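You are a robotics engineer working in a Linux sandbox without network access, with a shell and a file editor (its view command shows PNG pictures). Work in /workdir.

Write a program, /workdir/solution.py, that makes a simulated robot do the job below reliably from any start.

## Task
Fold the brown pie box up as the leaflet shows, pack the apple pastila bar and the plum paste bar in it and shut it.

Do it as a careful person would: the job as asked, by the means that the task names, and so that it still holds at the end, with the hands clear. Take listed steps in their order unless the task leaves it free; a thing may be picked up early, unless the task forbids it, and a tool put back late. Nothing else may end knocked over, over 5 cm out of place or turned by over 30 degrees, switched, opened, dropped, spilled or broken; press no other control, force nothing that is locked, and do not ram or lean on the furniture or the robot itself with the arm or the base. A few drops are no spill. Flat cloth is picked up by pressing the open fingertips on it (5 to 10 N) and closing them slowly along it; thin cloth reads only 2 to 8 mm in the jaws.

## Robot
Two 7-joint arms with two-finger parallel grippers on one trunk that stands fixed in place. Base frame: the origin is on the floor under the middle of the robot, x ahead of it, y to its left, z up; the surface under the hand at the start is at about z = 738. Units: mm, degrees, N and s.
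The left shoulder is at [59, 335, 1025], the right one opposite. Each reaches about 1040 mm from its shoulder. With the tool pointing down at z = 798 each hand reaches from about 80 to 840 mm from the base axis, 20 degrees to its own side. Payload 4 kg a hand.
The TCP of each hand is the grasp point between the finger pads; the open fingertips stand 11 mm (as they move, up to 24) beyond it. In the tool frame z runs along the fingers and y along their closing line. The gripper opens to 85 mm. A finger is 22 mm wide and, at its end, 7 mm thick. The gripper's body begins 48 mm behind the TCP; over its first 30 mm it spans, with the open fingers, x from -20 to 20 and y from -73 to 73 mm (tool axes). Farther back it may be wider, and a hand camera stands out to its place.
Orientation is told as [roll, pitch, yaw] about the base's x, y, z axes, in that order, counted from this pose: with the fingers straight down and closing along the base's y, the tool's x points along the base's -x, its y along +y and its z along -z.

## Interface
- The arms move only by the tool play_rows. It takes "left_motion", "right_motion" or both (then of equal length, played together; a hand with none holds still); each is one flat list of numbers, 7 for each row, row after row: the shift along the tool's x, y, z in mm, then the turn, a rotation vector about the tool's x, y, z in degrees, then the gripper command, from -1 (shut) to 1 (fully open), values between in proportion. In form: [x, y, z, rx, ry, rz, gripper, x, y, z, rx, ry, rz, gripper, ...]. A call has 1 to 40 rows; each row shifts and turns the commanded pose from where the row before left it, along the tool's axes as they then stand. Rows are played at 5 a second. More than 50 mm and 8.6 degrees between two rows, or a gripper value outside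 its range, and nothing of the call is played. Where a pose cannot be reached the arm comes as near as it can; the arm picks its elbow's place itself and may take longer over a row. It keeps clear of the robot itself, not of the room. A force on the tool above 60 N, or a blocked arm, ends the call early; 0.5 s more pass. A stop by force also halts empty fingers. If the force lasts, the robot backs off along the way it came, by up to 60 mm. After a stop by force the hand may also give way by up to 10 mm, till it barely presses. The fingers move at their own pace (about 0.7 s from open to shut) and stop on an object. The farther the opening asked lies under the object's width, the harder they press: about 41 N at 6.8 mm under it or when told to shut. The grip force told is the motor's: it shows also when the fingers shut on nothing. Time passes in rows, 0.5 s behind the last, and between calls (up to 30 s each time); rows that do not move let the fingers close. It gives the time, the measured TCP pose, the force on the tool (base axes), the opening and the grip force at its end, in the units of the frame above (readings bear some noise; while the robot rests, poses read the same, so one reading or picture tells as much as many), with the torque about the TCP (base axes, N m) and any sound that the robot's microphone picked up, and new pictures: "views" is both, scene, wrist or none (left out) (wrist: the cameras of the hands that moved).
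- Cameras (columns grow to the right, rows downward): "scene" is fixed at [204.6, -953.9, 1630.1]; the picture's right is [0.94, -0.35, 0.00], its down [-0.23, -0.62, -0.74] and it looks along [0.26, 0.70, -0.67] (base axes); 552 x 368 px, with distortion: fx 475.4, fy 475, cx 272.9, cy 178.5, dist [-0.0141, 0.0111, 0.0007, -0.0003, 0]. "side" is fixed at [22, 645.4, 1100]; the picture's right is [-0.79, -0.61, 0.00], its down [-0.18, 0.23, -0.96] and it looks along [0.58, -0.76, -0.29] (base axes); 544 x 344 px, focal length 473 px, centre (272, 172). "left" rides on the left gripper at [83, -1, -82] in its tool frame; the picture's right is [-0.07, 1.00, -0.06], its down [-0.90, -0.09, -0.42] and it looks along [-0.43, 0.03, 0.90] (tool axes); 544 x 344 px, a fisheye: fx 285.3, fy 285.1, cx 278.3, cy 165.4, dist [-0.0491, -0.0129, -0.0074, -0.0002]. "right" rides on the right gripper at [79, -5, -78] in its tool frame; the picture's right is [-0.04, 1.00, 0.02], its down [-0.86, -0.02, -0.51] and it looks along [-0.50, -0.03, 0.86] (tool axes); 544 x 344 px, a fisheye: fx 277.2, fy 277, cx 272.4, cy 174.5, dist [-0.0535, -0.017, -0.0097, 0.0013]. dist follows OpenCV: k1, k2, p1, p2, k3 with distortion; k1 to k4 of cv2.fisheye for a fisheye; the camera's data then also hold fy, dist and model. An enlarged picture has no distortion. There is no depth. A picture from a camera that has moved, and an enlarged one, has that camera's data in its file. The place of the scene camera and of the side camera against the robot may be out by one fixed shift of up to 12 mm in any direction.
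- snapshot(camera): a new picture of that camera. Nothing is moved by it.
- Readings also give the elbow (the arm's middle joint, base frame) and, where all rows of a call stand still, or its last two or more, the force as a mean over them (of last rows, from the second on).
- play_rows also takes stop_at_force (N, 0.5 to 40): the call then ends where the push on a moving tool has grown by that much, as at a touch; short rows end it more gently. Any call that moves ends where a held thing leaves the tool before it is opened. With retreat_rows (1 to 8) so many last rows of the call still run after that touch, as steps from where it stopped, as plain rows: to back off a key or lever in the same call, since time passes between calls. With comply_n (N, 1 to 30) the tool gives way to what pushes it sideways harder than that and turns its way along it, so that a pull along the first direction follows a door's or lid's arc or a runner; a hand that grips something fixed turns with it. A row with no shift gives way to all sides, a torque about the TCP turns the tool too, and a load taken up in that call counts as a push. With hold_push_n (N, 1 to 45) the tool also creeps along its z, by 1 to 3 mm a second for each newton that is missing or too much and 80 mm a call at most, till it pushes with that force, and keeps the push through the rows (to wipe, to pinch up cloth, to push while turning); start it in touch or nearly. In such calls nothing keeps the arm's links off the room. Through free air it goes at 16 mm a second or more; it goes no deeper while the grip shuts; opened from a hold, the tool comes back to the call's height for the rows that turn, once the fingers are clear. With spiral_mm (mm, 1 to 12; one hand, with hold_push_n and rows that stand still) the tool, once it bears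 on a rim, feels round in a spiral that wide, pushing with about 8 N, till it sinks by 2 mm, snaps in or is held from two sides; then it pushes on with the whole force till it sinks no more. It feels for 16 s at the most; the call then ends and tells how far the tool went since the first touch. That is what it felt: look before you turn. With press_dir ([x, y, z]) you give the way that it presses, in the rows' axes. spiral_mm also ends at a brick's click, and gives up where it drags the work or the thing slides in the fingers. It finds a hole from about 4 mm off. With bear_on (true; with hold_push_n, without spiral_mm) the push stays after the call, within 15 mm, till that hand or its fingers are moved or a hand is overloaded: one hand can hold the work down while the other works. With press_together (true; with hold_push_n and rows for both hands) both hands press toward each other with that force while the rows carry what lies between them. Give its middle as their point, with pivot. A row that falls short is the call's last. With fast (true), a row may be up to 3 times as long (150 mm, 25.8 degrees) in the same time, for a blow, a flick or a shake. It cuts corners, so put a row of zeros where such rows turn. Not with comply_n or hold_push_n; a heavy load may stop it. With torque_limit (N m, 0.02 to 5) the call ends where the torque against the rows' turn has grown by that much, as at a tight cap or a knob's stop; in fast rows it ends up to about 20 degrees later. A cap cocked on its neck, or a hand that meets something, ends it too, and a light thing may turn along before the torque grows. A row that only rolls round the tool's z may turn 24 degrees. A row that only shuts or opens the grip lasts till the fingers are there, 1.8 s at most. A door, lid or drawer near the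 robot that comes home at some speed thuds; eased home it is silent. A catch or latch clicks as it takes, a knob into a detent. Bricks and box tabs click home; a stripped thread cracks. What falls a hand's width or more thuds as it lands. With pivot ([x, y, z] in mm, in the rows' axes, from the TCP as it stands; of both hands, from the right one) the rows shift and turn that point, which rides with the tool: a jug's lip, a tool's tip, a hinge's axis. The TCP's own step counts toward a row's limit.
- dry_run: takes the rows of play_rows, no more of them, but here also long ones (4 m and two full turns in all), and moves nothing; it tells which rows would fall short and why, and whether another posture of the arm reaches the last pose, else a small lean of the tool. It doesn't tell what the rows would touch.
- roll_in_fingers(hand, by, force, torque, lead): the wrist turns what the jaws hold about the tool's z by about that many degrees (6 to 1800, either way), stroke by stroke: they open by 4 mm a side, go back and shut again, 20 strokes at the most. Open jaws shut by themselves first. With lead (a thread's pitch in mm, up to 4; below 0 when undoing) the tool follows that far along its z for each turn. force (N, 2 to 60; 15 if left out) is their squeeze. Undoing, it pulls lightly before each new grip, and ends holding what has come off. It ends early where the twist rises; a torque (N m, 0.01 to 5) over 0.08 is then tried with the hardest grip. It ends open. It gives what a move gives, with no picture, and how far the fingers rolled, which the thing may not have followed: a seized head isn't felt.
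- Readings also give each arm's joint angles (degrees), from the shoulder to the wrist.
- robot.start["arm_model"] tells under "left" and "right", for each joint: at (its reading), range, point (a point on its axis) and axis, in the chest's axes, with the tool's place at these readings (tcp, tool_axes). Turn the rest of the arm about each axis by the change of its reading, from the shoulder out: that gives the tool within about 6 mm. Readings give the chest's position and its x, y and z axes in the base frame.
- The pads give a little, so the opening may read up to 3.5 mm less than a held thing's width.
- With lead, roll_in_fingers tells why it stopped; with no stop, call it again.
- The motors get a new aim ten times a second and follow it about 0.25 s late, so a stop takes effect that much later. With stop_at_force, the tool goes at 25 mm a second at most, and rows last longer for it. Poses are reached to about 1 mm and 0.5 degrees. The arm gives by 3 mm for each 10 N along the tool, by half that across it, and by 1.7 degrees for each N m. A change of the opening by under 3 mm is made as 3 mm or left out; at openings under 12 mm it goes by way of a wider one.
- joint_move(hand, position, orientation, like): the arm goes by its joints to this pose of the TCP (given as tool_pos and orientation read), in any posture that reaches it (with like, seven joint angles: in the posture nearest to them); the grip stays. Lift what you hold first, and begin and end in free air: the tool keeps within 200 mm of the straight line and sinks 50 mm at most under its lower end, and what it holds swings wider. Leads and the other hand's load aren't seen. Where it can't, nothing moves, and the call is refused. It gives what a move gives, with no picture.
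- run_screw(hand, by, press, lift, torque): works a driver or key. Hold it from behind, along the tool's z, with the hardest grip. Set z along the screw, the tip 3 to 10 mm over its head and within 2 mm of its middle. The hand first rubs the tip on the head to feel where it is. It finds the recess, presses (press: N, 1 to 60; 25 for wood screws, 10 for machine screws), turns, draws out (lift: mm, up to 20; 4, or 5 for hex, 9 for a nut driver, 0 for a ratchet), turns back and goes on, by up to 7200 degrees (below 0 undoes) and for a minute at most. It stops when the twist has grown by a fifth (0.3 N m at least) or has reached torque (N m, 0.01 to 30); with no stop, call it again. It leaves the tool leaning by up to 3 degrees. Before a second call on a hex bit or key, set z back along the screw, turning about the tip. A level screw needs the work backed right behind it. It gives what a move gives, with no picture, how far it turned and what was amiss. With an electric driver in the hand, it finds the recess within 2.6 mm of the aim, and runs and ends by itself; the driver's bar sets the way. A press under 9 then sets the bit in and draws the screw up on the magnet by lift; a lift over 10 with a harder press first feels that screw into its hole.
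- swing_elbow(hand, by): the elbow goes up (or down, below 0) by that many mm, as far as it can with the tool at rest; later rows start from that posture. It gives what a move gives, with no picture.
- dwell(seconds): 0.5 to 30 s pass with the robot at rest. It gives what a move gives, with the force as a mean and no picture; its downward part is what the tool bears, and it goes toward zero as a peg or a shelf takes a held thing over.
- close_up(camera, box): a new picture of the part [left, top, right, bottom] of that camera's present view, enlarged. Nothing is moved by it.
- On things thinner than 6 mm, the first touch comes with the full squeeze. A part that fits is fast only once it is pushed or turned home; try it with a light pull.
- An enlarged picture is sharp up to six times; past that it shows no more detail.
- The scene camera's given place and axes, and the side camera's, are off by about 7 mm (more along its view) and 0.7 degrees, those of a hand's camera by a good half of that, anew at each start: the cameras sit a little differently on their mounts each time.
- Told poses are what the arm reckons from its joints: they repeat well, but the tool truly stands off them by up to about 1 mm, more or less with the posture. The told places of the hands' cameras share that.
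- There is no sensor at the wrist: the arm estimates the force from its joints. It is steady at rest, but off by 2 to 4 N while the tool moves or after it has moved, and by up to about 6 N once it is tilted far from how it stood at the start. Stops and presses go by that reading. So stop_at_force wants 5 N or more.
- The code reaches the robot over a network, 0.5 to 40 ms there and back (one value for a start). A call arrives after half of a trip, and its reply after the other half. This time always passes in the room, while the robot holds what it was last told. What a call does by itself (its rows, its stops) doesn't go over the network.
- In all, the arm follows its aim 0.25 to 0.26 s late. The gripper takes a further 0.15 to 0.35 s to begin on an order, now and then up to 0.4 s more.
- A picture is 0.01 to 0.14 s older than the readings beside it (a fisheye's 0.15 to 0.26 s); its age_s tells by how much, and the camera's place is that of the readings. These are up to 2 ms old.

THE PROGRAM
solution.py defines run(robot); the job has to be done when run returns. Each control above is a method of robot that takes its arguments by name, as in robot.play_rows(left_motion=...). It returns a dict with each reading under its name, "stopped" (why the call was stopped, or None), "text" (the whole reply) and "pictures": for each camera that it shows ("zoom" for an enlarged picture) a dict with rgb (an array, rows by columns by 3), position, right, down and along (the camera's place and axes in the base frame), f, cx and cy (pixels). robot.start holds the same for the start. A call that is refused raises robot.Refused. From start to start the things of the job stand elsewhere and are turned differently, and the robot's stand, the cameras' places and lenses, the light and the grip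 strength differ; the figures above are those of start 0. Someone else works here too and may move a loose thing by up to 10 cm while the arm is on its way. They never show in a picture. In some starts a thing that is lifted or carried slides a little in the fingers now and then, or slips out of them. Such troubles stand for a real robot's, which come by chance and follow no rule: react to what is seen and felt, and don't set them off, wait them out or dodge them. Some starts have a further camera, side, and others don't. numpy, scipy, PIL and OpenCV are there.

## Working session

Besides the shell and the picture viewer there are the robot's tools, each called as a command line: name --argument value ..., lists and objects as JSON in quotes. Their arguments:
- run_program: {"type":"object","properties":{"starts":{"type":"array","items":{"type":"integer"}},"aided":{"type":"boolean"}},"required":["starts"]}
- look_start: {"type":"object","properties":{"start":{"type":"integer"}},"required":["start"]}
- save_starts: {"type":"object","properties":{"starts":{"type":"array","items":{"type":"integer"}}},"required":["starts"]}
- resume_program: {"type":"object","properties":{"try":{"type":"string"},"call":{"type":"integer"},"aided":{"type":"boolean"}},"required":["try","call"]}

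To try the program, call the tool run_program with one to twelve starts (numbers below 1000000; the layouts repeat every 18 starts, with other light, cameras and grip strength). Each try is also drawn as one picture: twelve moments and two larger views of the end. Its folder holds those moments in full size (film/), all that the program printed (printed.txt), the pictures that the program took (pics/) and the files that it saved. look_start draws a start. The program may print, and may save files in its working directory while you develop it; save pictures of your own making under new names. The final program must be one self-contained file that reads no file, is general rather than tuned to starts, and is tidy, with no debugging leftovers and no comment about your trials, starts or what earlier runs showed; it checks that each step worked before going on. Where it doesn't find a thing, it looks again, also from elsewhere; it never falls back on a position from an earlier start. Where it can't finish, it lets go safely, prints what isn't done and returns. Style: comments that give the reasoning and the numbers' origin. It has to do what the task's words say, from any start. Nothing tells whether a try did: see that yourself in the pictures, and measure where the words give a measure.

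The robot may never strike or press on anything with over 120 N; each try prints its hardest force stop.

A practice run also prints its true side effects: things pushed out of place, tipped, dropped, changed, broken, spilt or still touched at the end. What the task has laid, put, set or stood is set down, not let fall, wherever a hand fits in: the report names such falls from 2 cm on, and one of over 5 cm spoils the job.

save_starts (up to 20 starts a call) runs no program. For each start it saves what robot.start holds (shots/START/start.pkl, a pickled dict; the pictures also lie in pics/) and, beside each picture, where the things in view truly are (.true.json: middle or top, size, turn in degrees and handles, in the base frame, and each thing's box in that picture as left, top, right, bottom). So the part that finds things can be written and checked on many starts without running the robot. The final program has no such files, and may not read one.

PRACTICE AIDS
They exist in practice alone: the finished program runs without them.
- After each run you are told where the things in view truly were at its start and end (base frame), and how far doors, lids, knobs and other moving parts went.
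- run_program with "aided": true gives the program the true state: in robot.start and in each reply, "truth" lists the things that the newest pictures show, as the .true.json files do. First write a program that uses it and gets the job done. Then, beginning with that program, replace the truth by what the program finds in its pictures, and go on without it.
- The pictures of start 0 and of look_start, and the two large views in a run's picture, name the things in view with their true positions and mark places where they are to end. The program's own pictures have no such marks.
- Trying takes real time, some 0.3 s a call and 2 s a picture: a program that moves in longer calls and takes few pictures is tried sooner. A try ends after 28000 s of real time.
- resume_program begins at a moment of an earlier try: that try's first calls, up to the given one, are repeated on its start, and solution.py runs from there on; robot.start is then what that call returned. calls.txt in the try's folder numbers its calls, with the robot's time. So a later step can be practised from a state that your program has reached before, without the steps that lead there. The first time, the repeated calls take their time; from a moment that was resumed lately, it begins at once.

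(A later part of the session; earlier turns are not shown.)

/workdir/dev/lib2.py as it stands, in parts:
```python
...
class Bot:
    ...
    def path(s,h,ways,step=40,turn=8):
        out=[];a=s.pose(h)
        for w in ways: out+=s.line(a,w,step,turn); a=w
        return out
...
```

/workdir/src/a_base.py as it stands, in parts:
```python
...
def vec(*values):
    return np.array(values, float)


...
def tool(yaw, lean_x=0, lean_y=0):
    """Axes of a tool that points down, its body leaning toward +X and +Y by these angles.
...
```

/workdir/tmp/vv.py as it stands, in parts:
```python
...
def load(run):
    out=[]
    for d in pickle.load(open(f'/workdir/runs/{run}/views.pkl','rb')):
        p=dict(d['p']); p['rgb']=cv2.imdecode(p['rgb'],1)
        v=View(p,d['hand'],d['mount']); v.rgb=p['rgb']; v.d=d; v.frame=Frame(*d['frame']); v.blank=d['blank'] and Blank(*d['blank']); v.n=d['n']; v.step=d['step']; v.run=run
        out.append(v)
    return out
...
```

run_program --starts '[126,127,128,129,130,131,132,133,134]'

```text
start 126: the program ran to its end; ended at 807 s after 254 calls; force stops 0; side effects: none; picture: runs/101_start126/film.png
truly, at the start (base frame, mm): brown pie box middle [591.0, -141.0, 740.0], turned 132.0 degrees; apple pastila bar middle [536.0, 229.0, 757.0], turned 19.0 degrees; brown pie box inside top [590.0, -142.0, 741.0], turned 132.0 degrees; plum paste bar middle [516.0, 316.0, 757.0], turned 11.0 degrees; sweets board middle [539.0, 281.0, 744.0], turned -76.0 degrees; brown pie box back wall middle [514.0, -210.0, 740.0], turned to -0.0 degrees (shut 90.0, open 0.0); brown pie box right back ear middle [449.0, -138.0, 740.0], turned to 0.0 degrees (shut 90.0, open 0.0); brown pie box right side middle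 [525.0, -68.0, 740.0], turned to -0.0 degrees (shut 90.0, open 0.0); brown pie box left back ear middle [581.0, -282.0, 740.0], turned to 0.0 degrees (shut 90.0, open 0.0); brown pie box lid middle [442.0, -277.0, 740.0], turned to 0.0 degrees (shut 90.0, open 0.0); brown pie box left side middle [657.0, -213.0, 740.0], turned to -0.0 degrees (shut 90.0, open 0.0); brown pie box right lid wing middle [381.0, -215.0, 740.0], turned to 0.0 degrees (shut 90.0, open 0.0); brown pie box front wall middle [667.0, -71.0, 740.0], turned to -0.0 degrees (shut 90.0, open 0.0); brown pie box right front ear middle [600.0, 0.0, 740.0], turned to -0.0 degrees (shut 90.0, open 0.0); brown pie box left lid wing middle [498.0, -343.0, 740.0], turned to 0.0 degrees (shut 90.0, open 0.0); brown pie box wall top middle [689.0, -51.0, 740.0], turned to -0.0 degrees (shut 90.0, open 0.0)
truly, at the end (base frame, mm): brown pie box middle [539.0, -122.0, 740.0], turned 167.0 degrees; apple pastila bar middle [550.0, -85.0, 752.0], turned -14.0 degrees; brown pie box inside top [539.0, -123.0, 741.0], turned 167.0 degrees; plum paste bar middle [536.0, -143.0, 752.0], turned -13.0 degrees; sweets board middle [539.0, 281.0, 744.0], turned -76.0 degrees; orange t-shirt middle [613.0, -600.0, 770.0], its own corners (two of the hem, then the upper outer ends) [[621.0, -679.0, 740.0], [609.0, -608.0, 739.0], [709.0, -547.0, 739.0], [538.0, -659.0, 739.0]], the middle of its top edge [632.0, -516.0, 743.0], 21% lying open; brown pie box back wall middle [521.0, -198.0, 766.0], turned to 87.6 degrees (shut 90.0, open 0.0); brown pie box right back ear middle [480.0, -184.0, 766.0], turned to 89.5 degrees (shut 90.0, open 0.0); brown pie box left back ear middle [564.0, -204.0, 766.0], turned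 to 89.5 degrees (shut 90.0, open 0.0); brown pie box lid middle [538.0, -129.0, 791.0], turned to 92.7 degrees (shut 90.0, open 0.0)
truly, parts that move: brown pie box back wall turns from 90 (shut) to 0 (open) degrees: -0 at the start, -1.7 to 90.5 on the way, 87.6 at the end; brown pie box right back ear turns from 90 (shut) to 0 (open) degrees: 0 at the start, -78.9 to 150.4 on the way, 89.5 at the end; brown pie box right side turns from 90 (shut) to 0 (open) degrees: -0 at the start, -0 to 161.4 on the way, 89.7 at the end; brown pie box left back ear turns from 90 (shut) to 0 (open) degrees: 0 at the start, -77.8 to 150.1 on the way, 89.5 at the end; brown pie box lid turns from 90 (shut) to 0 (open) degrees: 0 at the start, -1.9 to 92.7 on the way, 92.7 at the end; brown pie box left side turns from 90 (shut) to 0 (open) degrees: -0 at the start, -0 to 160.9 on the way, 89.7 at the end; brown pie box right lid wing turns from 90 (shut) to 0 (open) degrees: 0 at the start, -0.3 to 172 on the way, 95.1 at the end; brown pie box front wall turns from 90 (shut) to 0 (open) degrees: -0 at the start, -0.3 to 90.6 on the way, 89.4 at the end
The box is folded, packed and shut.

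start 127: the program ran to its end; ended at 804 s after 258 calls; force stops 0; side effects: none; picture: runs/101_start127/film.png
truly, at the start (base frame, mm): brown pie box middle [605.0, -243.0, 743.0], turned 147.0 degrees; apple pastila bar middle [727.0, 136.0, 762.0], turned -122.0 degrees; brown pie box inside top [604.0, -245.0, 744.0], turned 147.0 degrees; plum paste bar middle [769.0, 92.0, 762.0], turned -124.0 degrees; brown pie box right back ear middle [467.0, -280.0, 743.0], turned to 0.0 degrees (shut 90.0, open 0.0); brown pie box right lid wing middle [418.0, -374.0, 743.0], turned to 0.0 degrees (shut 90.0, open 0.0); brown pie box back wall middle [547.0, -333.0, 743.0], turned to -0.0 degrees (shut 90.0, open 0.0); brown pie box lid middle [491.0, -418.0, 743.0], turned to 0.0 degrees (shut 90.0, open 0.0); brown pie box right side middle [526.0, -191.0, 743.0], turned to -0.0 degrees (shut 90.0, open 0.0); brown pie box left back ear middle [627.0, -385.0, 743.0], turned to 0.0 degrees (shut 90.0, open 0.0); brown pie box left lid wing middle [560.0, -467.0, 743.0], turned to 0.0 degrees (shut 90.0, open 0.0); brown pie box lid flap middle [437.0, -499.0, 743.0], turned to 0.0 degrees (shut 90.0, open 0.0); brown pie box left side middle [685.0, -296.0, 743.0], turned to -0.0 degrees (shut 90.0, open 0.0); brown pie box right front ear middle [584.0, -103.0, 743.0], turned to -0.0 degrees (shut 90.0, open 0.0); brown pie box front wall middle [664.0, -154.0, 743.0], turned to -0.0 degrees (shut 90.0, open 0.0); brown pie box wall top middle [680.0, -131.0, 743.0], turned to -0.0 degrees (shut 90.0, open 0.0)
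truly, at the end (base frame, mm): brown pie box middle [568.0, -127.0, 743.0], turned 170.0 degrees; apple pastila bar middle [576.0, -84.0, 755.0], turned 170.0 degrees; brown pie box inside top [567.0, -129.0, 744.0], turned 170.0 degrees; plum paste bar middle [565.0, -148.0, 755.0], turned 170.0 degrees; brown pie box right back ear middle [512.0, -198.0, 768.0], turned to 89.4 degrees (shut 90.0, open 0.0); brown pie box back wall middle [554.0, -209.0, 768.0], turned to 87.5 degrees (shut 90.0, open 0.0); brown pie box left back ear middle [597.0, -213.0, 768.0], turned to 89.4 degrees (shut 90.0, open 0.0); orange t-shirt middle [646.0, -748.0, 773.0], its own corners (two of the hem, then the upper outer ends) [[647.0, -827.0, 743.0], [642.0, -755.0, 743.0], [747.0, -703.0, 743.0], [567.0, -799.0, 743.0]], the middle of its top edge [672.0, -665.0, 746.0], 21% lying open; brown pie box lid middle [566.0, -134.0, 792.0], turned to 92.8 degrees (shut 90.0, open 0.0); brown pie box right lid wing middle [503.0, -121.0, 773.0], turned to 94.6 degrees (shut 90.0, open 0.0)
truly, parts that move: brown pie box right back ear turns from 90 (shut) to 0 (open) degrees: 0 at the start, -78.9 to 149.9 on the way, 89.4 at the end; brown pie box right lid wing turns from 90 (shut) to 0 (open) degrees: 0 at the start, -0.1 to 172 on the way, 94.6 at the end; brown pie box back wall turns from 90 (shut) to 0 (open) degrees: -0 at the start, -1.9 to 90.5 on the way, 87.5 at the end; brown pie box lid turns from 90 (shut) to 0 (open) degrees: 0 at the start, -2.4 to 92.8 on the way, 92.8 at the end; brown pie box right side turns from 90 (shut) to 0 (open) degrees: -0 at the start, -0 to 161.3 on the way, 89.7 at the end; brown pie box left back ear turns from 90 (shut) to 0 (open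) degrees: 0 at the start, -76.8 to 150.2 on the way, 89.4 at the end; brown pie box left lid wing turns from 90 (shut) to 0 (open) degrees: 0 at the start, 0 to 172 on the way, 94.3 at the end; brown pie box lid flap turns from 90 (shut) to 0 (open) degrees: 0 at the start, -1 to 103.1 on the way, 86.8 at the end
The box is folded, packed and shut.

start 128: the program ran to its end; ended at 813 s after 258 calls; force stops 0; side effects: none; picture: runs/101_start128/film.png
truly, at the start (base frame, mm): brown pie box middle [652.0, -208.0, 747.0], turned 160.0 degrees; apple pastila bar middle [515.0, 112.0, 765.0], turned -18.0 degrees; brown pie box inside top [652.0, -209.0, 748.0], turned 160.0 degrees; plum paste bar middle [530.0, 178.0, 765.0], turned -5.0 degrees; sweets board middle [515.0, 156.0, 751.0], turned -107.0 degrees; brown pie box right back ear middle [520.0, -262.0, 747.0], turned to 0.0 degrees (shut 90.0, open 0.0); brown pie box right lid wing middle [496.0, -360.0, 747.0], turned to 0.0 degrees (shut 90.0, open 0.0); brown pie box right side middle [553.0, -171.0, 747.0], turned to -0.0 degrees (shut 90.0, open 0.0); brown pie box back wall middle [618.0, -301.0, 747.0], turned to -0.0 degrees (shut 90.0, open 0.0); brown pie box lid middle [586.0, -390.0, 747.0], turned to -0.0 degrees (shut 90.0, open 0.0); brown pie box lid flap middle [555.0, -474.0, 747.0], turned to 0.0 degrees (shut 90.0, open 0.0); brown pie box right front ear middle [586.0, -80.0, 747.0], turned to -0.0 degrees (shut 90.0, open 0.0); brown pie box left lid wing middle [674.0, -425.0, 747.0], turned to 0.0 degrees (shut 90.0, open 0.0); brown pie box left back ear middle [719.0, -335.0, 747.0], turned to 0.0 degrees (shut 90.0, open 0.0); brown pie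 box front wall middle [686.0, -114.0, 747.0], turned to -0.0 degrees (shut 90.0, open 0.0); brown pie box inner wall middle [708.0, -55.0, 747.0], turned to -0.0 degrees (shut 90.0, open 0.0)
truly, at the end (base frame, mm): brown pie box middle [574.0, -124.0, 747.0], turned 170.0 degrees; apple pastila bar middle [579.0, -92.0, 759.0], turned -10.0 degrees; brown pie box inside top [574.0, -125.0, 748.0], turned 170.0 degrees; plum paste bar middle [569.0, -151.0, 759.0], turned -10.0 degrees; sweets board middle [515.0, 156.0, 751.0], turned -107.0 degrees; orange t-shirt middle [680.0, -653.0, 777.0], its own corners (two of the hem, then the upper outer ends) [[690.0, -732.0, 747.0], [676.0, -661.0, 746.0], [774.0, -597.0, 746.0], [607.0, -714.0, 746.0]], the middle of its top edge [696.0, -568.0, 750.0], 21% lying open; brown pie box right back ear middle [515.0, -182.0, 775.0], turned to 89.5 degrees (shut 90.0, open 0.0); brown pie box back wall middle [562.0, -194.0, 775.0], turned to 87.8 degrees (shut 90.0, open 0.0); brown pie box left back ear middle [610.0, -198.0, 775.0], turned to 89.5 degrees (shut 90.0, open 0.0); brown pie box lid middle [573.0, -131.0, 804.0], turned to 91.9 degrees (shut 90.0, open 0.0); brown pie box right lid wing middle [504.0, -115.0, 782.0], turned to 95.4 degrees (shut 90.0, open 0.0)
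truly, parts that move: brown pie box right back ear turns from 90 (shut) to 0 (open) degrees: 0 at the start, -78.9 to 150.7 on the way, 89.5 at the end; brown pie box right lid wing turns from 90 (shut) to 0 (open) degrees: 0 at the start, -0.8 to 172 on the way, 95.4 at the end; brown pie box right side turns from 90 (shut) to 0 (open) degrees: -0 at the start, -0 to 161.8 on the way, 89.7 at the end; brown pie box back wall turns from 90 (shut) to 0 (open) degrees: -0 at the start, -1.6 to 90.4 on the way, 87.8 at the end; brown pie box lid turns from 90 (shut) to 0 (open) degrees: -0 at the start, -2 to 91.9 on the way, 91.9 at the end; brown pie box lid flap turns from 90 (shut) to 0 (open) degrees: 0 at the start, -1.5 to 105.8 on the way, 87.8 at the end; brown pie box right front ear turns from 90 (shut) to 0 (open) degrees: -0 at the start, -78.9 to 149.5 on the way, 89.6 at the end; brown pie box left lid wing turns from 90 (shut) to 0 (open) degrees: 0 at the start, 0 to 172 on the way, 95.4 at the end
The box is folded, packed and shut.

start 129: the program ran to its end; ended at 797 s after 251 calls; force stops 0; side effects: none; picture: runs/101_start129/film.png
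truly, at the start (base frame, mm): brown pie box middle [613.0, -145.0, 749.0], turned 173.0 degrees; apple pastila bar middle [686.0, 161.0, 768.0], turned 30.0 degrees; brown pie box inside top [612.0, -146.0, 751.0], turned 173.0 degrees; plum paste bar middle [645.0, 226.0, 768.0], turned 55.0 degrees; brown pie box right back ear middle [498.0, -232.0, 749.0], turned to 0.0 degrees (shut 90.0, open 0.0); brown pie box right side middle [510.0, -132.0, 749.0], turned to -0.0 degrees (shut 90.0, open 0.0); brown pie box back wall middle [600.0, -245.0, 749.0], turned to -0.0 degrees (shut 90.0, open 0.0); brown pie box right lid wing middle [496.0, -332.0, 749.0], turned to 0.0 degrees (shut 90.0, open 0.0); brown pie box right front ear middle [522.0, -32.0, 749.0], turned to -0.0 degrees (shut 90.0, open 0.0); brown pie box lid middle [589.0, -340.0, 749.0], turned to 0.0 degrees (shut 90.0, open 0.0); sweets board middle [679.0, 206.0, 754.0], turned 131.0 degrees; brown pie box front wall middle [625.0, -45.0, 749.0], turned to -0.0 degrees (shut 90.0, open 0.0); brown pie box left back ear middle [703.0, -257.0, 749.0], turned to 0.0 degrees (shut 90.0, open 0.0); brown pie box left side middle [716.0, -157.0, 749.0], turned to -0.0 degrees (shut 90.0, open 0.0); brown pie box wall top middle [628.0, -15.0, 749.0], turned to -0.0 degrees (shut 90.0, open 0.0); brown pie box inner wall middle [632.0, 14.0, 749.0], turned to -0.0 degrees (shut 90.0, open 0.0)
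truly, at the end (base frame, mm): brown pie box middle [549.0, -126.0, 749.0], turned 169.0 degrees; apple pastila bar middle [555.0, -92.0, 761.0], turned -12.0 degrees; brown pie box inside top [548.0, -128.0, 751.0], turned 169.0 degrees; plum paste bar middle [544.0, -151.0, 761.0], turned -11.0 degrees; orange t-shirt middle [616.0, -623.0, 779.0], its own corners (two of the hem, then the upper outer ends) [[618.0, -702.0, 749.0], [612.0, -630.0, 749.0], [717.0, -578.0, 749.0], [537.0, -675.0, 749.0]], the middle of its top edge [642.0, -541.0, 753.0], 21% lying open; brown pie box back wall middle [533.0, -200.0, 775.0], turned to 87.6 degrees (shut 90.0, open 0.0); brown pie box right back ear middle [487.0, -186.0, 776.0], turned to 89.5 degrees (shut 90.0, open 0.0); brown pie box left back ear middle [582.0, -206.0, 776.0], turned to 89.5 degrees (shut 90.0, open 0.0); sweets board middle [679.0, 206.0, 754.0], turned 131.0 degrees; brown pie box lid middle [547.0, -133.0, 801.0], turned to 92.5 degrees (shut 90.0, open 0.0); brown pie box right lid wing middle [478.0, -116.0, 781.0], turned to 95.1 degrees (shut 90.0, open 0.0); brown pie box right side middle [473.0, -111.0, 776.0], turned to 89.7 degrees (shut 90.0, open 0.0)
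truly, parts that move: brown pie box right back ear turns from 90 (shut) to 0 (open) degrees: 0 at the start, -78.9 to 150.7 on the way, 89.5 at the end; brown pie box right side turns from 90 (shut) to 0 (open) degrees: -0 at the start, -0 to 161.6 on the way, 89.7 at the end; brown pie box back wall turns from 90 (shut) to 0 (open) degrees: -0 at the start, -1.6 to 90.5 on the way, 87.6 at the end; brown pie box right lid wing turns from 90 (shut) to 0 (open) degrees: 0 at the start, -0.2 to 172 on the way, 95.1 at the end; brown pie box right front ear turns from 90 (shut) to 0 (open) degrees: -0 at the start, -78.9 to 149.9 on the way, 89.6 at the end; brown pie box lid turns from 90 (shut) to 0 (open) degrees: 0 at the start, -2.5 to 92.5 on the way, 92.5 at the end; brown pie box front wall turns from 90 (shut) to 0 (open) degrees: -0 at the start, -0.5 to 90.5 on the way, 89.5 at the end; brown pie box left back ear turns from 90 (shut) to 0 (open) degrees: 0 at the start, -78.8 to 149.4 on the way, 89.5 at the end
The box is folded, packed and shut.

start 130: the program ran to its end; ended at 836 s after 259 calls; force stops 0; side effects: none; picture: runs/101_start130/film.png
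truly, at the start (base frame, mm): brown pie box middle [680.0, -194.0, 732.0], turned 179.0 degrees; apple pastila bar middle [569.0, 233.0, 750.0], turned -116.0 degrees; brown pie box inside top [680.0, -196.0, 734.0], turned 179.0 degrees; plum paste bar middle [617.0, 182.0, 750.0], turned 73.0 degrees; brown pie box right side middle [585.0, -193.0, 732.0], turned to -0.0 degrees (shut 90.0, open 0.0); brown pie box right back ear middle [584.0, -292.0, 732.0], turned to 0.0 degrees (shut 90.0, open 0.0); brown pie box right front ear middle [587.0, -94.0, 732.0], turned to -0.0 degrees (shut 90.0, open 0.0); brown pie box right lid wing middle [593.0, -390.0, 732.0], turned to 0.0 degrees (shut 90.0, open 0.0); brown pie box back wall middle [679.0, -294.0, 732.0], turned to -0.0 degrees (shut 90.0, open 0.0); brown pie box front wall middle [682.0, -94.0, 732.0], turned to -0.0 degrees (shut 90.0, open 0.0); brown pie box wall top middle [682.0, -66.0, 732.0], turned to -0.0 degrees (shut 90.0, open 0.0); brown pie box lid middle [677.0, -389.0, 732.0], turned to 0.0 degrees (shut 90.0, open 0.0); brown pie box inner wall middle [683.0, -39.0, 732.0], turned to 0.0 degrees (shut 90.0, open 0.0); brown pie box left side middle [776.0, -196.0, 732.0], turned to -0.0 degrees (shut 90.0, open 0.0); sweets board middle [593.0, 212.0, 737.0], turned -35.0 degrees; brown pie box left back ear middle [774.0, -295.0, 732.0], turned to 0.0 degrees (shut 90.0, open 0.0)
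truly, at the end (base frame, mm): brown pie box middle [574.0, -129.0, 732.0], turned 171.0 degrees; apple pastila bar middle [581.0, -93.0, 744.0], turned 171.0 degrees; brown pie box inside top [574.0, -131.0, 734.0], turned 171.0 degrees; plum paste bar middle [572.0, -154.0, 744.0], turned -8.0 degrees; sweets board middle [593.0, 212.0, 737.0], turned -35.0 degrees; orange t-shirt middle [684.0, -638.0, 762.0], its own corners (two of the hem, then the upper outer ends) [[690.0, -717.0, 732.0], [681.0, -645.0, 732.0], [782.0, -587.0, 732.0], [608.0, -694.0, 732.0]], the middle of its top edge [706.0, -554.0, 736.0], 21% lying open; brown pie box right back ear middle [521.0, -194.0, 757.0], turned to 89.4 degrees (shut 90.0, open 0.0); brown pie box back wall middle [563.0, -204.0, 757.0], turned to 87.5 degrees (shut 90.0, open 0.0); brown pie box left back ear middle [606.0, -207.0, 757.0], turned to 89.4 degrees (shut 90.0, open 0.0); brown pie box lid middle [573.0, -136.0, 780.0], turned to 93.5 degrees (shut 90.0, open 0.0)
truly, parts that move: brown pie box right side turns from 90 (shut) to 0 (open) degrees: -0 at the start, -0 to 161.5 on the way, 89.7 at the end; brown pie box right back ear turns from 90 (shut) to 0 (open) degrees: 0 at the start, -78.9 to 149.7 on the way, 89.4 at the end; brown pie box right front ear turns from 90 (shut) to 0 (open) degrees: -0 at the start, -78.9 to 149.5 on the way, 89.5 at the end; brown pie box right lid wing turns from 90 (shut) to 0 (open) degrees: 0 at the start, -0.1 to 172 on the way, 94.7 at the end; brown pie box back wall turns from 90 (shut) to 0 (open) degrees: -0 at the start, -1.4 to 90.5 on the way, 87.5 at the end; brown pie box front wall turns from 90 (shut) to 0 (open) degrees: -0 at the start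, -0.6 to 90.6 on the way, 89.4 at the end; brown pie box wall top turns from 90 (shut) to 0 (open) degrees: -0 at the start, -0.2 to 94.8 on the way, 90.7 at the end; brown pie box lid turns from 90 (shut) to 0 (open) degrees: 0 at the start, -3.4 to 93.5 on the way, 93.5 at the end
The box is folded, packed and shut.

start 131: the program ran to its end; ended at 477 s after 140 calls; force stops 0; side effects: pie box front is still touched; pie box inner is still touched; picture: runs/101_start131/film.png
truly, at the start (base frame, mm): brown pie box middle [588.0, 8.0, 742.0], turned -131.0 degrees; apple pastila bar middle [655.0, 349.0, 760.0], turned -167.0 degrees; brown pie box inside top [589.0, 7.0, 743.0], turned -131.0 degrees; plum paste bar middle [593.0, 422.0, 760.0], turned 43.0 degrees; sweets board middle [626.0, 372.0, 747.0], turned -47.0 degrees; brown pie box right front ear middle [440.0, -10.0, 742.0], turned to -0.0 degrees (shut 90.0, open 0.0); brown pie box left front ear middle [586.0, 157.0, 742.0], turned to -0.0 degrees (shut 90.0, open 0.0); brown pie box right side middle [515.0, -76.0, 742.0], turned to -0.0 degrees (shut 90.0, open 0.0); brown pie box wall top middle [491.0, 93.0, 742.0], turned to -0.0 degrees (shut 90.0, open 0.0); brown pie box inner wall middle [468.0, 113.0, 742.0], turned to 0.0 degrees (shut 90.0, open 0.0); brown pie box front wall middle [514.0, 73.0, 742.0], turned to -0.0 degrees (shut 90.0, open 0.0); brown pie box right back ear middle [588.0, -140.0, 742.0], turned to 0.0 degrees (shut 90.0, open 0.0); brown pie box left side middle [662.0, 92.0, 742.0], turned to -0.0 degrees (shut 90.0, open 0.0); brown pie box back wall middle [663.0, -57.0, 742.0], turned to -0.0 degrees (shut 90.0, open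 0.0)
truly, at the end (base frame, mm): brown pie box middle [556.0, -144.0, 783.0], turned -155.0 degrees; apple pastila bar middle [655.0, 349.0, 760.0], turned -167.0 degrees; brown pie box inside top [557.0, -146.0, 784.0], turned -155.0 degrees; plum paste bar middle [593.0, 422.0, 760.0], turned 43.0 degrees; brown pie box right front ear middle [485.0, -107.0, 825.0], turned to 89.6 degrees (shut 90.0, open 0.0); brown pie box inner wall middle [537.0, -92.0, 823.0], turned to 115.0 degrees (shut 90.0, open 0.0); brown pie box front wall middle [531.0, -81.0, 819.0], turned to 89.6 degrees (shut 90.0, open 0.0); brown pie box wall top middle [537.0, -85.0, 847.0], turned to 50.6 degrees (shut 90.0, open 0.0); brown pie box left side middle [637.0, -110.0, 800.0], turned to 88.1 degrees (shut 90.0, open 0.0); brown pie box right side middle [484.0, -182.0, 820.0], turned to 88.1 degrees (shut 90.0, open 0.0); brown pie box left front ear middle [580.0, -62.0, 813.0], turned to 89.6 degrees (shut 90.0, open 0.0); brown pie box left back ear middle [640.0, -185.0, 796.0], turned to 86.9 degrees (shut 90.0, open 0.0); brown pie box right back ear middle [539.0, -233.0, 809.0], turned to 87.3 degrees (shut 90.0, open 0.0); brown pie box back wall middle [597.0, -233.0, 771.0], turned to 0.5 degrees (shut 90.0, open 0.0); brown pie box left lid wing middle [727.0, -278.0, 749.0], turned to 0.0 degrees (shut 90.0, open 0.0); brown pie box lid middle [636.0, -318.0, 761.0], turned to 0.5 degrees (shut 90.0, open 0.0)
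truly, parts that move: brown pie box right front ear turns from 90 (shut) to 0 (open) degrees: -0 at the start, -78.9 to 149.8 on the way, 89.6 at the end; brown pie box left front ear turns from 90 (shut) to 0 (open) degrees: -0 at the start, -78.1 to 150.7 on the way, 89.6 at the end; brown pie box right side turns from 90 (shut) to 0 (open) degrees: -0 at the start, -0 to 161.7 on the way, 88.1 at the end; brown pie box wall top turns from 90 (shut) to 0 (open) degrees: -0 at the start, -0.2 to 60.3 on the way, 50.6 at the end; brown pie box inner wall turns from 90 (shut) to 0 (open) degrees: 0 at the start, 0 to 128.9 on the way, 115 at the end; brown pie box front wall turns from 90 (shut) to 0 (open) degrees: -0 at the start, -0 to 90.6 on the way, 89.6 at the end; brown pie box right back ear turns from 90 (shut) to 0 (open) degrees: 0 at the start, -78.9 to 150.5 on the way, 87.3 at the end; brown pie box left side turns from 90 (shut) to 0 (open) degrees: -0 at the start, -0 to 161 on the way, 88.1 at the end
The right hand can't be lifted clear: an arm can't take a pose: right hand out of reach, approached as far as the arm can: row 1 (row 1: joint 6 at its end (1 is at the shoulder); short by 5.0 mm and 0.0 degrees)
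Stopped: an arm can't take a pose: right hand out of reach, approached as far as the arm can: row 4 (row 4: the arm is stretched; short by 16.0 mm and 4.0 degrees). Not done: lock its tabs, make room for the lid, crease the lid, fold the wings, raise the back wall, pack the apple pastila bar, pack the plum paste bar, shut the box

start 132: the program ran to its end; ended at 576 s after 178 calls; force stops 0; side effects: none; picture: runs/101_start132/film.png
truly, at the start (base frame, mm): brown pie box middle [443.0, -267.0, 739.0], turned 167.0 degrees; apple pastila bar middle [410.0, 18.0, 756.0], turned -79.0 degrees; brown pie box inside top [443.0, -269.0, 740.0], turned 167.0 degrees; plum paste bar middle [493.0, 55.0, 756.0], turned -77.0 degrees; brown pie box back wall middle [419.0, -375.0, 739.0], turned to -0.0 degrees (shut 90.0, open 0.0); brown pie box lid middle [396.0, -478.0, 739.0], turned to 0.0 degrees (shut 90.0, open 0.0); brown pie box left back ear middle [521.0, -396.0, 739.0], turned to 0.0 degrees (shut 90.0, open 0.0); brown pie box left lid wing middle [486.0, -502.0, 739.0], turned to 0.0 degrees (shut 90.0, open 0.0); sweets board middle [450.0, 27.0, 743.0], turned 3.0 degrees; brown pie box right back ear middle [318.0, -351.0, 739.0], turned to 0.0 degrees (shut 90.0, open 0.0); brown pie box right lid wing middle [305.0, -461.0, 739.0], turned to 0.0 degrees (shut 90.0, open 0.0); pie box leaflet middle [701.0, -343.0, 870.0], turned -105.0 degrees; brown pie box left side middle [545.0, -289.0, 739.0], turned to -0.0 degrees (shut 90.0, open 0.0); brown pie box lid flap middle [374.0, -576.0, 739.0], turned to 0.0 degrees (shut 90.0, open 0.0); brown pie box inner wall middle [481.0, -99.0, 739.0], turned to -0.0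 degrees (shut 90.0, open 0.0); brown pie box right side middle [342.0, -244.0, 739.0], turned to -0.0 degrees (shut 90.0, open 0.0)
truly, at the end (base frame, mm): brown pie box middle [483.0, -231.0, 739.0], turned 162.0 degrees; apple pastila bar middle [410.0, 18.0, 756.0], turned -79.0 degrees; brown pie box inside top [482.0, -233.0, 740.0], turned 162.0 degrees; plum paste bar middle [493.0, 55.0, 756.0], turned -77.0 degrees; brown pie box wall top middle [508.0, -155.0, 793.0], turned to 89.8 degrees (shut 90.0, open 0.0); brown pie box right front ear middle [463.0, -140.0, 766.0], turned to 89.6 degrees (shut 90.0, open 0.0); brown pie box inner wall middle [507.0, -158.0, 766.0], turned to 89.4 degrees (shut 90.0, open 0.0); brown pie box front wall middle [509.0, -152.0, 766.0], turned to 89.5 degrees (shut 90.0, open 0.0); brown pie box right side middle [410.0, -208.0, 766.0], turned to 89.7 degrees (shut 90.0, open 0.0); brown pie box left front ear middle [553.0, -169.0, 766.0], turned to 89.6 degrees (shut 90.0, open 0.0); brown pie box lid flap middle [389.0, -524.0, 761.0], turned to 55.0 degrees (shut 90.0, open 0.0); brown pie box left side middle [556.0, -255.0, 766.0], turned to 89.7 degrees (shut 90.0, open 0.0); brown pie box right back ear middle [413.0, -295.0, 766.0], turned to 87.3 degrees (shut 90.0, open 0.0); sweets board middle [450.0, 27.0, 743.0], turned 3.0 degrees; brown pie box right lid wing middle [349.0, -419.0, 762.0], turned to 95.4 degrees (shut 90.0, open 0.0); brown pie box left back ear middle [503.0, -324.0, 766.0], turned to 86.9 degrees (shut 90.0, open 0.0)
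truly, parts that move: brown pie box back wall turns from 90 (shut) to 0 (open) degrees: -0 at the start, -2.3 to 84.7 on the way, 0.8 at the end; brown pie box lid turns from 90 (shut) to 0 (open) degrees: 0 at the start, -1.8 to 7.3 on the way, -1.1 at the end; brown pie box left back ear turns from 90 (shut) to 0 (open) degrees: 0 at the start, -78.7 to 149.9 on the way, 86.9 at the end; brown pie box left lid wing turns from 90 (shut) to 0 (open) degrees: 0 at the start, -0.4 to 172 on the way, 95 at the end; brown pie box right back ear turns from 90 (shut) to 0 (open) degrees: 0 at the start, -78.9 to 150.5 on the way, 87.3 at the end; brown pie box right lid wing turns from 90 (shut) to 0 (open) degrees: 0 at the start, 0 to 172 on the way, 95.4 at the end; brown pie box left side turns from 90 (shut) to 0 (open) degrees: -0 at the start, -0 to 161.3 on the way, 89.7 at the end; brown pie box lid flap turns from 90 (shut) to 0 (open) degrees: 0 at the start, -1.4 to 100.2 on the way, 55 at the end
The right hand can't be lifted clear: an arm can't take a pose: right hand out of reach, approached as far as the arm can: row 2 (row 2: joint 6, 7 at its end (1 is at the shoulder); short by 16.0 mm and 0.0 degrees)
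Stopped: an arm can't take a pose: right hand out of reach, approached as far as the arm can: row 11 (row 11: joint 2, 6, 7 at its end (1 is at the shoulder); short by 4.0 mm and 7.0 degrees). Not done: raise the back wall, pack the apple pastila bar, pack the plum paste bar, shut the box

start 133: the program ran to its end; ended at 850 s after 263 calls; force stops 0; side effects: none; picture: runs/101_start133/film.png
truly, at the start (base frame, mm): brown pie box middle [484.0, -354.0, 737.0], turned 171.0 degrees; apple pastila bar middle [504.0, 49.0, 755.0], turned 75.0 degrees; brown pie box inside top [484.0, -355.0, 739.0], turned 171.0 degrees; plum paste bar middle [583.0, 68.0, 755.0], turned 74.0 degrees; brown pie box back wall middle [469.0, -456.0, 737.0], turned to -0.0 degrees (shut 90.0, open 0.0); brown pie box left side middle [592.0, -370.0, 737.0], turned to -0.0 degrees (shut 90.0, open 0.0); brown pie box right side middle [377.0, -337.0, 737.0], turned to -0.0 degrees (shut 90.0, open 0.0); brown pie box front wall middle [500.0, -251.0, 737.0], turned to -0.0 degrees (shut 90.0, open 0.0); brown pie box left back ear middle [576.0, -472.0, 737.0], turned to 0.0 degrees (shut 90.0, open 0.0); brown pie box right back ear middle [362.0, -440.0, 737.0], turned to 0.0 degrees (shut 90.0, open 0.0); brown pie box wall top middle [504.0, -222.0, 737.0], turned to -0.0 degrees (shut 90.0, open 0.0); brown pie box left front ear middle [607.0, -265.0, 737.0], turned to -0.0 degrees (shut 90.0, open 0.0); brown pie box right front ear middle [393.0, -233.0, 737.0], turned to -0.0 degrees (shut 90.0, open 0.0); brown pie box lid middle [454.0, -553.0, 737.0], turned to 0.0 degrees (shut 90.0, open 0.0); brown pie box inner wall middle [508.0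, -194.0, 737.0], turned to 0.0 degrees (shut 90.0, open 0.0); brown pie box left lid wing middle [550.0, -571.0, 737.0], turned to 0.0 degrees (shut 90.0, open 0.0)
truly, at the end (base frame, mm): brown pie box middle [529.0, -197.0, 737.0], turned 170.0 degrees; apple pastila bar middle [540.0, -160.0, 749.0], turned 168.0 degrees; brown pie box inside top [529.0, -199.0, 739.0], turned 170.0 degrees; plum paste bar middle [527.0, -218.0, 749.0], turned 169.0 degrees; brown pie box right back ear middle [463.0, -262.0, 763.0], turned to 89.5 degrees (shut 90.0, open 0.0); brown pie box back wall middle [516.0, -275.0, 763.0], turned to 87.6 degrees (shut 90.0, open 0.0); brown pie box left back ear middle [569.0, -280.0, 763.0], turned to 89.5 degrees (shut 90.0, open 0.0); brown pie box lid middle [528.0, -204.0, 788.0], turned to 93.0 degrees (shut 90.0, open 0.0); brown pie box right lid wing middle [453.0, -188.0, 768.0], turned to 95.0 degrees (shut 90.0, open 0.0); brown pie box right side middle [448.0, -183.0, 763.0], turned to 89.9 degrees (shut 90.0, open 0.0); brown pie box left lid wing middle [604.0, -215.0, 768.0], turned to 94.8 degrees (shut 90.0, open 0.0); brown pie box left side middle [611.0, -212.0, 763.0], turned to 89.8 degrees (shut 90.0, open 0.0); brown pie box wall top middle [543.0, -124.0, 789.0], turned to 91.4 degrees (shut 90.0, open 0.0); pie box leaflet middle [827.0, -430.0, 868.0], turned -84.0 degrees
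truly, parts that move: brown pie box back wall turns from 90 (shut) to 0 (open) degrees: -0 at the start, -1.8 to 90.5 on the way, 87.6 at the end; brown pie box left side turns from 90 (shut) to 0 (open) degrees: -0 at the start, -0 to 161 on the way, 89.8 at the end; brown pie box right side turns from 90 (shut) to 0 (open) degrees: -0 at the start, -0 to 161.4 on the way, 89.9 at the end; brown pie box front wall turns from 90 (shut) to 0 (open) degrees: -0 at the start, -0.4 to 90.5 on the way, 89.4 at the end; brown pie box left back ear turns from 90 (shut) to 0 (open) degrees: 0 at the start, -78.7 to 150.1 on the way, 89.5 at the end; brown pie box right back ear turns from 90 (shut) to 0 (open) degrees: 0 at the start, -78.9 to 150.4 on the way, 89.5 at the end; brown pie box wall top turns from 90 (shut) to 0 (open) degrees: -0 at the start, -0.2 to 96.9 on the way, 91.4 at the end; brown pie box left front ear turns from 90 (shut) to 0 (open) degrees: -0 at the start, -78.3 to 150.2 on the way, 89.6 at the end
The box is folded, packed and shut.

start 134: the program ran to its end; ended at 593 s after 184 calls; force stops 0; side effects: none; picture: runs/101_start134/film.png
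truly, at the start (base frame, mm): brown pie box middle [518.0, -302.0, 733.0], turned 167.0 degrees; apple pastila bar middle [575.0, 62.0, 751.0], turned 170.0 degrees; brown pie box inside top [517.0, -304.0, 734.0], turned 167.0 degrees; plum paste bar middle [577.0, -4.0, 751.0], turned -4.0 degrees; brown pie box back wall middle [495.0, -399.0, 733.0], turned to -0.0 degrees (shut 90.0, open 0.0); sweets board middle [580.0, 48.0, 738.0], turned -100.0 degrees; brown pie box left back ear middle [599.0, -422.0, 733.0], turned to 0.0 degrees (shut 90.0, open 0.0); brown pie box left side middle [621.0, -326.0, 733.0], turned to -0.0 degrees (shut 90.0, open 0.0); brown pie box right back ear middle [392.0, -375.0, 733.0], turned to 0.0 degrees (shut 90.0, open 0.0); brown pie box right side middle [414.0, -278.0, 733.0], turned to -0.0 degrees (shut 90.0, open 0.0); brown pie box lid middle [474.0, -491.0, 733.0], turned to 0.0 degrees (shut 90.0, open 0.0); brown pie box front wall middle [540.0, -206.0, 733.0], turned to -0.0 degrees (shut 90.0, open 0.0); brown pie box left lid wing middle [566.0, -515.0, 733.0], turned to 0.0 degrees (shut 90.0, open 0.0); brown pie box right lid wing middle [381.0, -472.0, 733.0], turned to 0.0 degrees (shut 90.0, open 0.0); brown pie box left front ear middle [644.0, -229.0, 733.0], turned to -0.0 degrees (shut 90.0, open 0.0); brown pie box wall top middle [547.0, -177.0, 733.0], turned to -0.0 degrees (shut 90.0, open 0.0)
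truly, at the end (base frame, mm): brown pie box middle [527.0, -211.0, 733.0], turned 164.0 degrees; apple pastila bar middle [575.0, 62.0, 751.0], turned 170.0 degrees; brown pie box inside top [527.0, -213.0, 734.0], turned 164.0 degrees; plum paste bar middle [577.0, -4.0, 751.0], turned -4.0 degrees; brown pie box right front ear middle [498.0, -131.0, 759.0], turned to 89.6 degrees (shut 90.0, open 0.0); brown pie box wall top middle [546.0, -144.0, 785.0], turned to 89.9 degrees (shut 90.0, open 0.0); brown pie box inner wall middle [545.0, -148.0, 759.0], turned to 89.3 degrees (shut 90.0, open 0.0); brown pie box front wall middle [547.0, -141.0, 759.0], turned to 89.5 degrees (shut 90.0, open 0.0); brown pie box right side middle [450.0, -190.0, 759.0], turned to 89.7 degrees (shut 90.0, open 0.0); brown pie box left front ear middle [594.0, -158.0, 759.0], turned to 89.6 degrees (shut 90.0, open 0.0); brown pie box right back ear middle [459.0, -266.0, 759.0], turned to 86.9 degrees (shut 90.0, open 0.0); brown pie box lid flap middle [453.0, -474.0, 761.0], turned to 54.1 degrees (shut 90.0, open 0.0); brown pie box left side middle [604.0, -233.0, 759.0], turned to 89.7 degrees (shut 90.0, open 0.0); brown pie box left back ear middle [557.0, -294.0, 759.0], turned to 86.7 degrees (shut 90.0, open 0.0); brown pie box back wall middle [500.0, -307.0, 734.0], turned to 3.5 degrees (shut 90.0, open 0.0); sweets board middle [580.0, 48.0, 738.0], turned -100.0 degrees
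truly, parts that move: brown pie box back wall turns from 90 (shut) to 0 (open) degrees: -0 at the start, -1.5 to 84.9 on the way, 3.5 at the end; brown pie box left back ear turns from 90 (shut) to 0 (open) degrees: 0 at the start, -78.8 to 149.5 on the way, 86.7 at the end; brown pie box left side turns from 90 (shut) to 0 (open) degrees: -0 at the start, -0 to 161.1 on the way, 89.7 at the end; brown pie box right back ear turns from 90 (shut) to 0 (open) degrees: 0 at the start, -78.9 to 149.8 on the way, 86.9 at the end; brown pie box right side turns from 90 (shut) to 0 (open) degrees: -0 at the start, -0 to 161.7 on the way, 89.7 at the end; brown pie box lid turns from 90 (shut) to 0 (open) degrees: 0 at the start, -2.4 to 6.8 on the way, -0.6 at the end; brown pie box front wall turns from 90 (shut) to 0 (open) degrees: -0 at the start, -0 to 90.5 on the way, 89.5 at the end; brown pie box left lid wing turns from 90 (shut) to 0 (open) degrees: 0 at the start, 0 to 172 on the way, 95.4 at the end
Stopped: an arm can't take a pose: right hand out of reach, approached as far as the arm can: row 11 (row 11: joint 2, 7 at its end (1 is at the shoulder); short by 5.0 mm and 8.0 degrees). Not done: raise the back wall, pack the apple pastila bar, pack the plum paste bar, shut the box
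```

```bash
cd /workdir
tail -14 runs/101_start134/calls.txt | cut -c1-220; echo; tail -12 runs/101_start131/calls.txt | cut -c1-220; ls runs/101_start131 runs/101_start131/pics | head -60 | tr '\n' ' '; ls dev tmp | tr '\n' ' '
```

```text
171 560.5 s play_rows
172 562.6 s play_rows
173 565.5 s play_rows
174 569.1 s play_rows
175 571.0 s play_rows
176 574.8 s play_rows
177 577.5 s play_rows
178 579.0 s play_rows
179 582.4 s play_rows
180 585.6 s play_rows
181 587.3 s play_rows
182 589.2 s play_rows
183 591.2 s play_rows
184 592.9 s play_rows

129 454.6 s play_rows
130 455.8 s play_rows
131 457.1 s play_rows
132 457.8 s play_rows
133 461.1 s play_rows
134 462.8 s play_rows
135 468.9 s play_rows
136 470.9 s play_rows
137 472.6 s play_rows
138 473.3 s play_rows
139 475.0 s play_rows
140 476.7 s play_rows
runs/101_start131: calls.txt film film.png pics printed.txt solution.py  runs/101_start131/pics: 000_left.json 000_left.png 000_right.json 000_right.png 000_scene.json 000_scene.png 000_side.json 000_side.png 005_right.json 005_right.png 006_right.json 006_right.png 008_right.json 008_right.png 010_right.json 010_right.png 013_left.json 013_left.png 014_left.json 014_left.png 016_left.json 016_left.png 024_right.json 024_right.png 035_right.json 035_right.png 044_right.json 044_right.png 053_right.json 053_right.png 059_right.json 059_right.png 070_right.json 070_right.png 078_right.json 078_right.png 089_right.json 089_right.png 096_right.json 096_right.png 116_right.json 116_right.png 121_right.json 121_right.png 144_left.json 144_left.png dev: build.py cam.py ed.py kin.py lib0.py lib1.py lib2.py mk.py probe.py resume.py sA.py sB.py sC.py sD.py sE.py sF.py sG.py sL.py s_close1.py s_front1.py s_lid1.py s_roll1.py t_exp.py t_grip.py t_log.py t_survey.py t_wing.py t_wing2.py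  tmp: a.py b.py core.py e1.py final_072.py final_101.py fitk.py fits.pkl fl.py ik.py m.png m_left0.png m_left1.png m_right0.png m_right1.png m_scene0.png m_scene1.png m_side0.png m_side1.png mont.py s0.png s1.png s10.png s11.png s12.png s13.png s14.png s15.png s16.png s17.png s2.png s3.png s4.png s5.png s6.png s7.png s8.png s9.png src_bak_068 state.py sv.py t1.py t10.py t2.py t3.py t4.py t5.pkl t5.py t6.py t7.py t8.py t9.py top.py top0.png top1.png truth.py vv.py w1.py wr.py x.py z.png 
```

View /workdir/runs/101_start131/film.png

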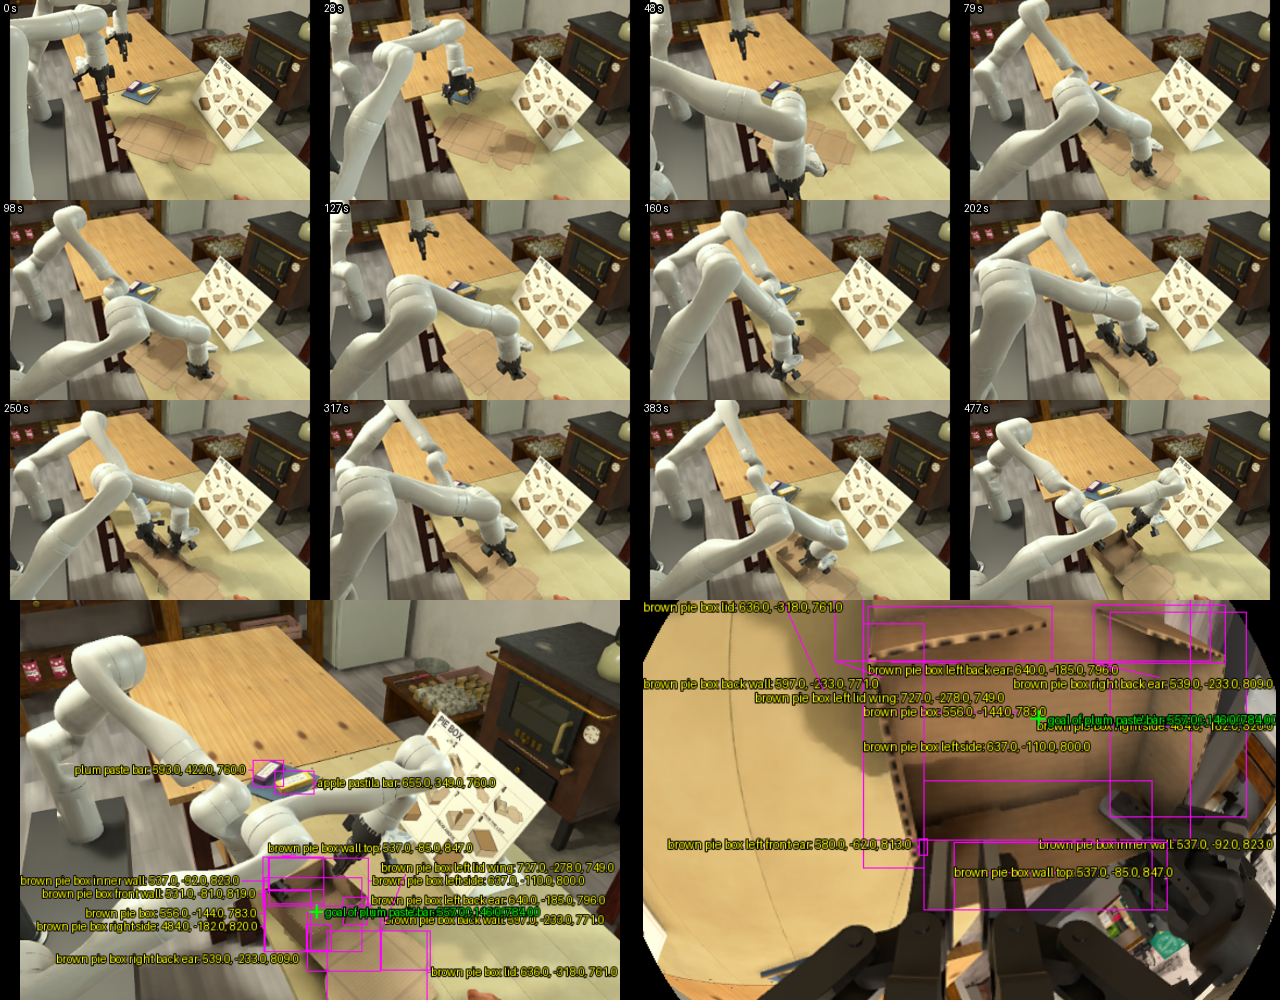

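```bash
cd /workdir && cat dev/kin.py | head -60; python3 - <<'E'
import pickle
s=pickle.load(open('/workdir/shots/0/start.pkl','rb'))
for h in 'left','right': 
    m=s['arm_model'][h]
    print(h,[j['range'] for j in (m['joints'] if 'joints' in m else m)] if not isinstance(m,list) else m)
print([k for k in s if 'joint' in k or 'elbow' in k])
E
cat > tmp/pl.py <<'E'
import glob,pickle,numpy as np
seen={}
for f in sorted(glob.glob('runs/*/states.pkl')):
    if int(f[5:8])<58: continue
    s=pickle.load(open(f,'rb'))
    if 'lock_tabs' in s:
        st=s['lock_tabs'][1]; seen.setdefault(int(f.split('start')[1].split('/')[0])%18,[]).append((f,st['frame'][2],st['blank'][2]))
import sys; sys.path.insert(0,'src')
from a_base import *
for k,v in sorted(seen.items()):
    f,fr,b=v[-1]; o=[]
    for ln in (24,-16),(16,-22),(8,-30):
      for dz in 0,75:
        p=vec(b['side']-29,b['front']-8,b['height']+6+dz)-333*tool(90,*ln)[:,2]
        o.append(round(np.linalg.norm(fr['axes']@p+fr['origin']-(59,-335,1025))))
    print(k,f[5:17],fr['origin'][:2].round(),[round(x[1]['yaw']) for x in v][-3:],o)
E
python3 tmp/pl.py
```

```text
import numpy as np, pickle
from scipy.spatial.transform import Rotation as Rot
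class Arm:
    def __init__(s,start,h):
        m=start['arm_model'][h]; s.at=np.array(m['at']); s.range=np.array(m['range'])
        C=np.array(start['chest axes']).T; c=np.array(start['chest position'])
        s.pt=np.array(m['point'])@C.T+c; s.ax=np.array(m['axis'])@C.T; s.tcp=C@np.array(m['tcp'])+c; s.R=C@np.array(m['tool_axes']).T
    def fk(s,q):
        Q=np.eye(3); t=np.zeros(3); P=[];A=[]
        Rs=Rot.from_rotvec(s.ax*np.radians(np.asarray(q)-s.at)[:,None]).as_matrix()
        for p,a,R in zip(s.pt,s.ax,Rs):
            P.append(Q@p+t); A.append(Q@a); t=t+Q@(p-R@p); Q=Q@R
        P,A=np.array(P),np.array(A); p=Q@s.tcp+t
        return p,Q@s.R,np.vstack([np.cross(A,p-P).T,A.T]),P
0 068_start36/ [ 539. -205.] [-15] [652, 663, 600, 613, 543, 555]
1 098_start109 [ 575. -233.] [-12, -14, -13] [689, 700, 638, 651, 584, 596]
2 098_start38/ [ 567. -215.] [-11, -9, -9] [691, 703, 641, 654, 587, 600]
3 093_start111 [ 554. -177.] [-9, -1, -13] [678, 690, 626, 639, 568, 582]
4 068_start40/ [ 580. -238.] [-9, -7] [696, 706, 648, 658, 596, 607]
5 068_start41/ [540. -55.] [25] [746, 757, 702, 714, 658, 669]
6 098_start42/ [ 448. -275.] [-23, -23, -21] [557, 571, 506, 521, 450, 465]
7 068_start43/ [ 545. -253.] [-13, -17] [662, 673, 610, 623, 555, 567]
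8 071_start44/ [ 508. -267.] [-10, -10, -10] [629, 640, 581, 593, 530, 542]
9 098_start45/ [ 547. -214.] [-9, -10, -10] [673, 685, 623, 636, 569, 582]
10 100_start46/ [ 552. -212.] [-8, -8, -8] [683, 695, 633, 646, 580, 592]
11 071_start47/ [ 510. -210.] [-11, -9] [635, 647, 584, 598, 530, 544]
12 071_start48/ [ 541. -209.] [-9, -10] [670, 682, 619, 632, 564, 577]
13 071_start49/ [ 544. -171.] [-10, -7] [681, 691, 629, 640, 574, 585]
14 071_start50/ [ 514. -199.] [-10, -9] [640, 652, 590, 602, 535, 548]
15 071_start51/ [ 507. -229.] [-10, -10] [623, 635, 573, 586, 519, 532]
16 060_start16/ [ 540. -211.] [-12, -12] [662, 674, 610, 624, 555, 568]
17 071_start53/ [ 520. -142.] [-13, -12] [656, 669, 603, 618, 545, 559]Traceback (most recent call last):
  File "<stdin>", line 5, in <module>
TypeError: string indices must be integers, not 'str'
```

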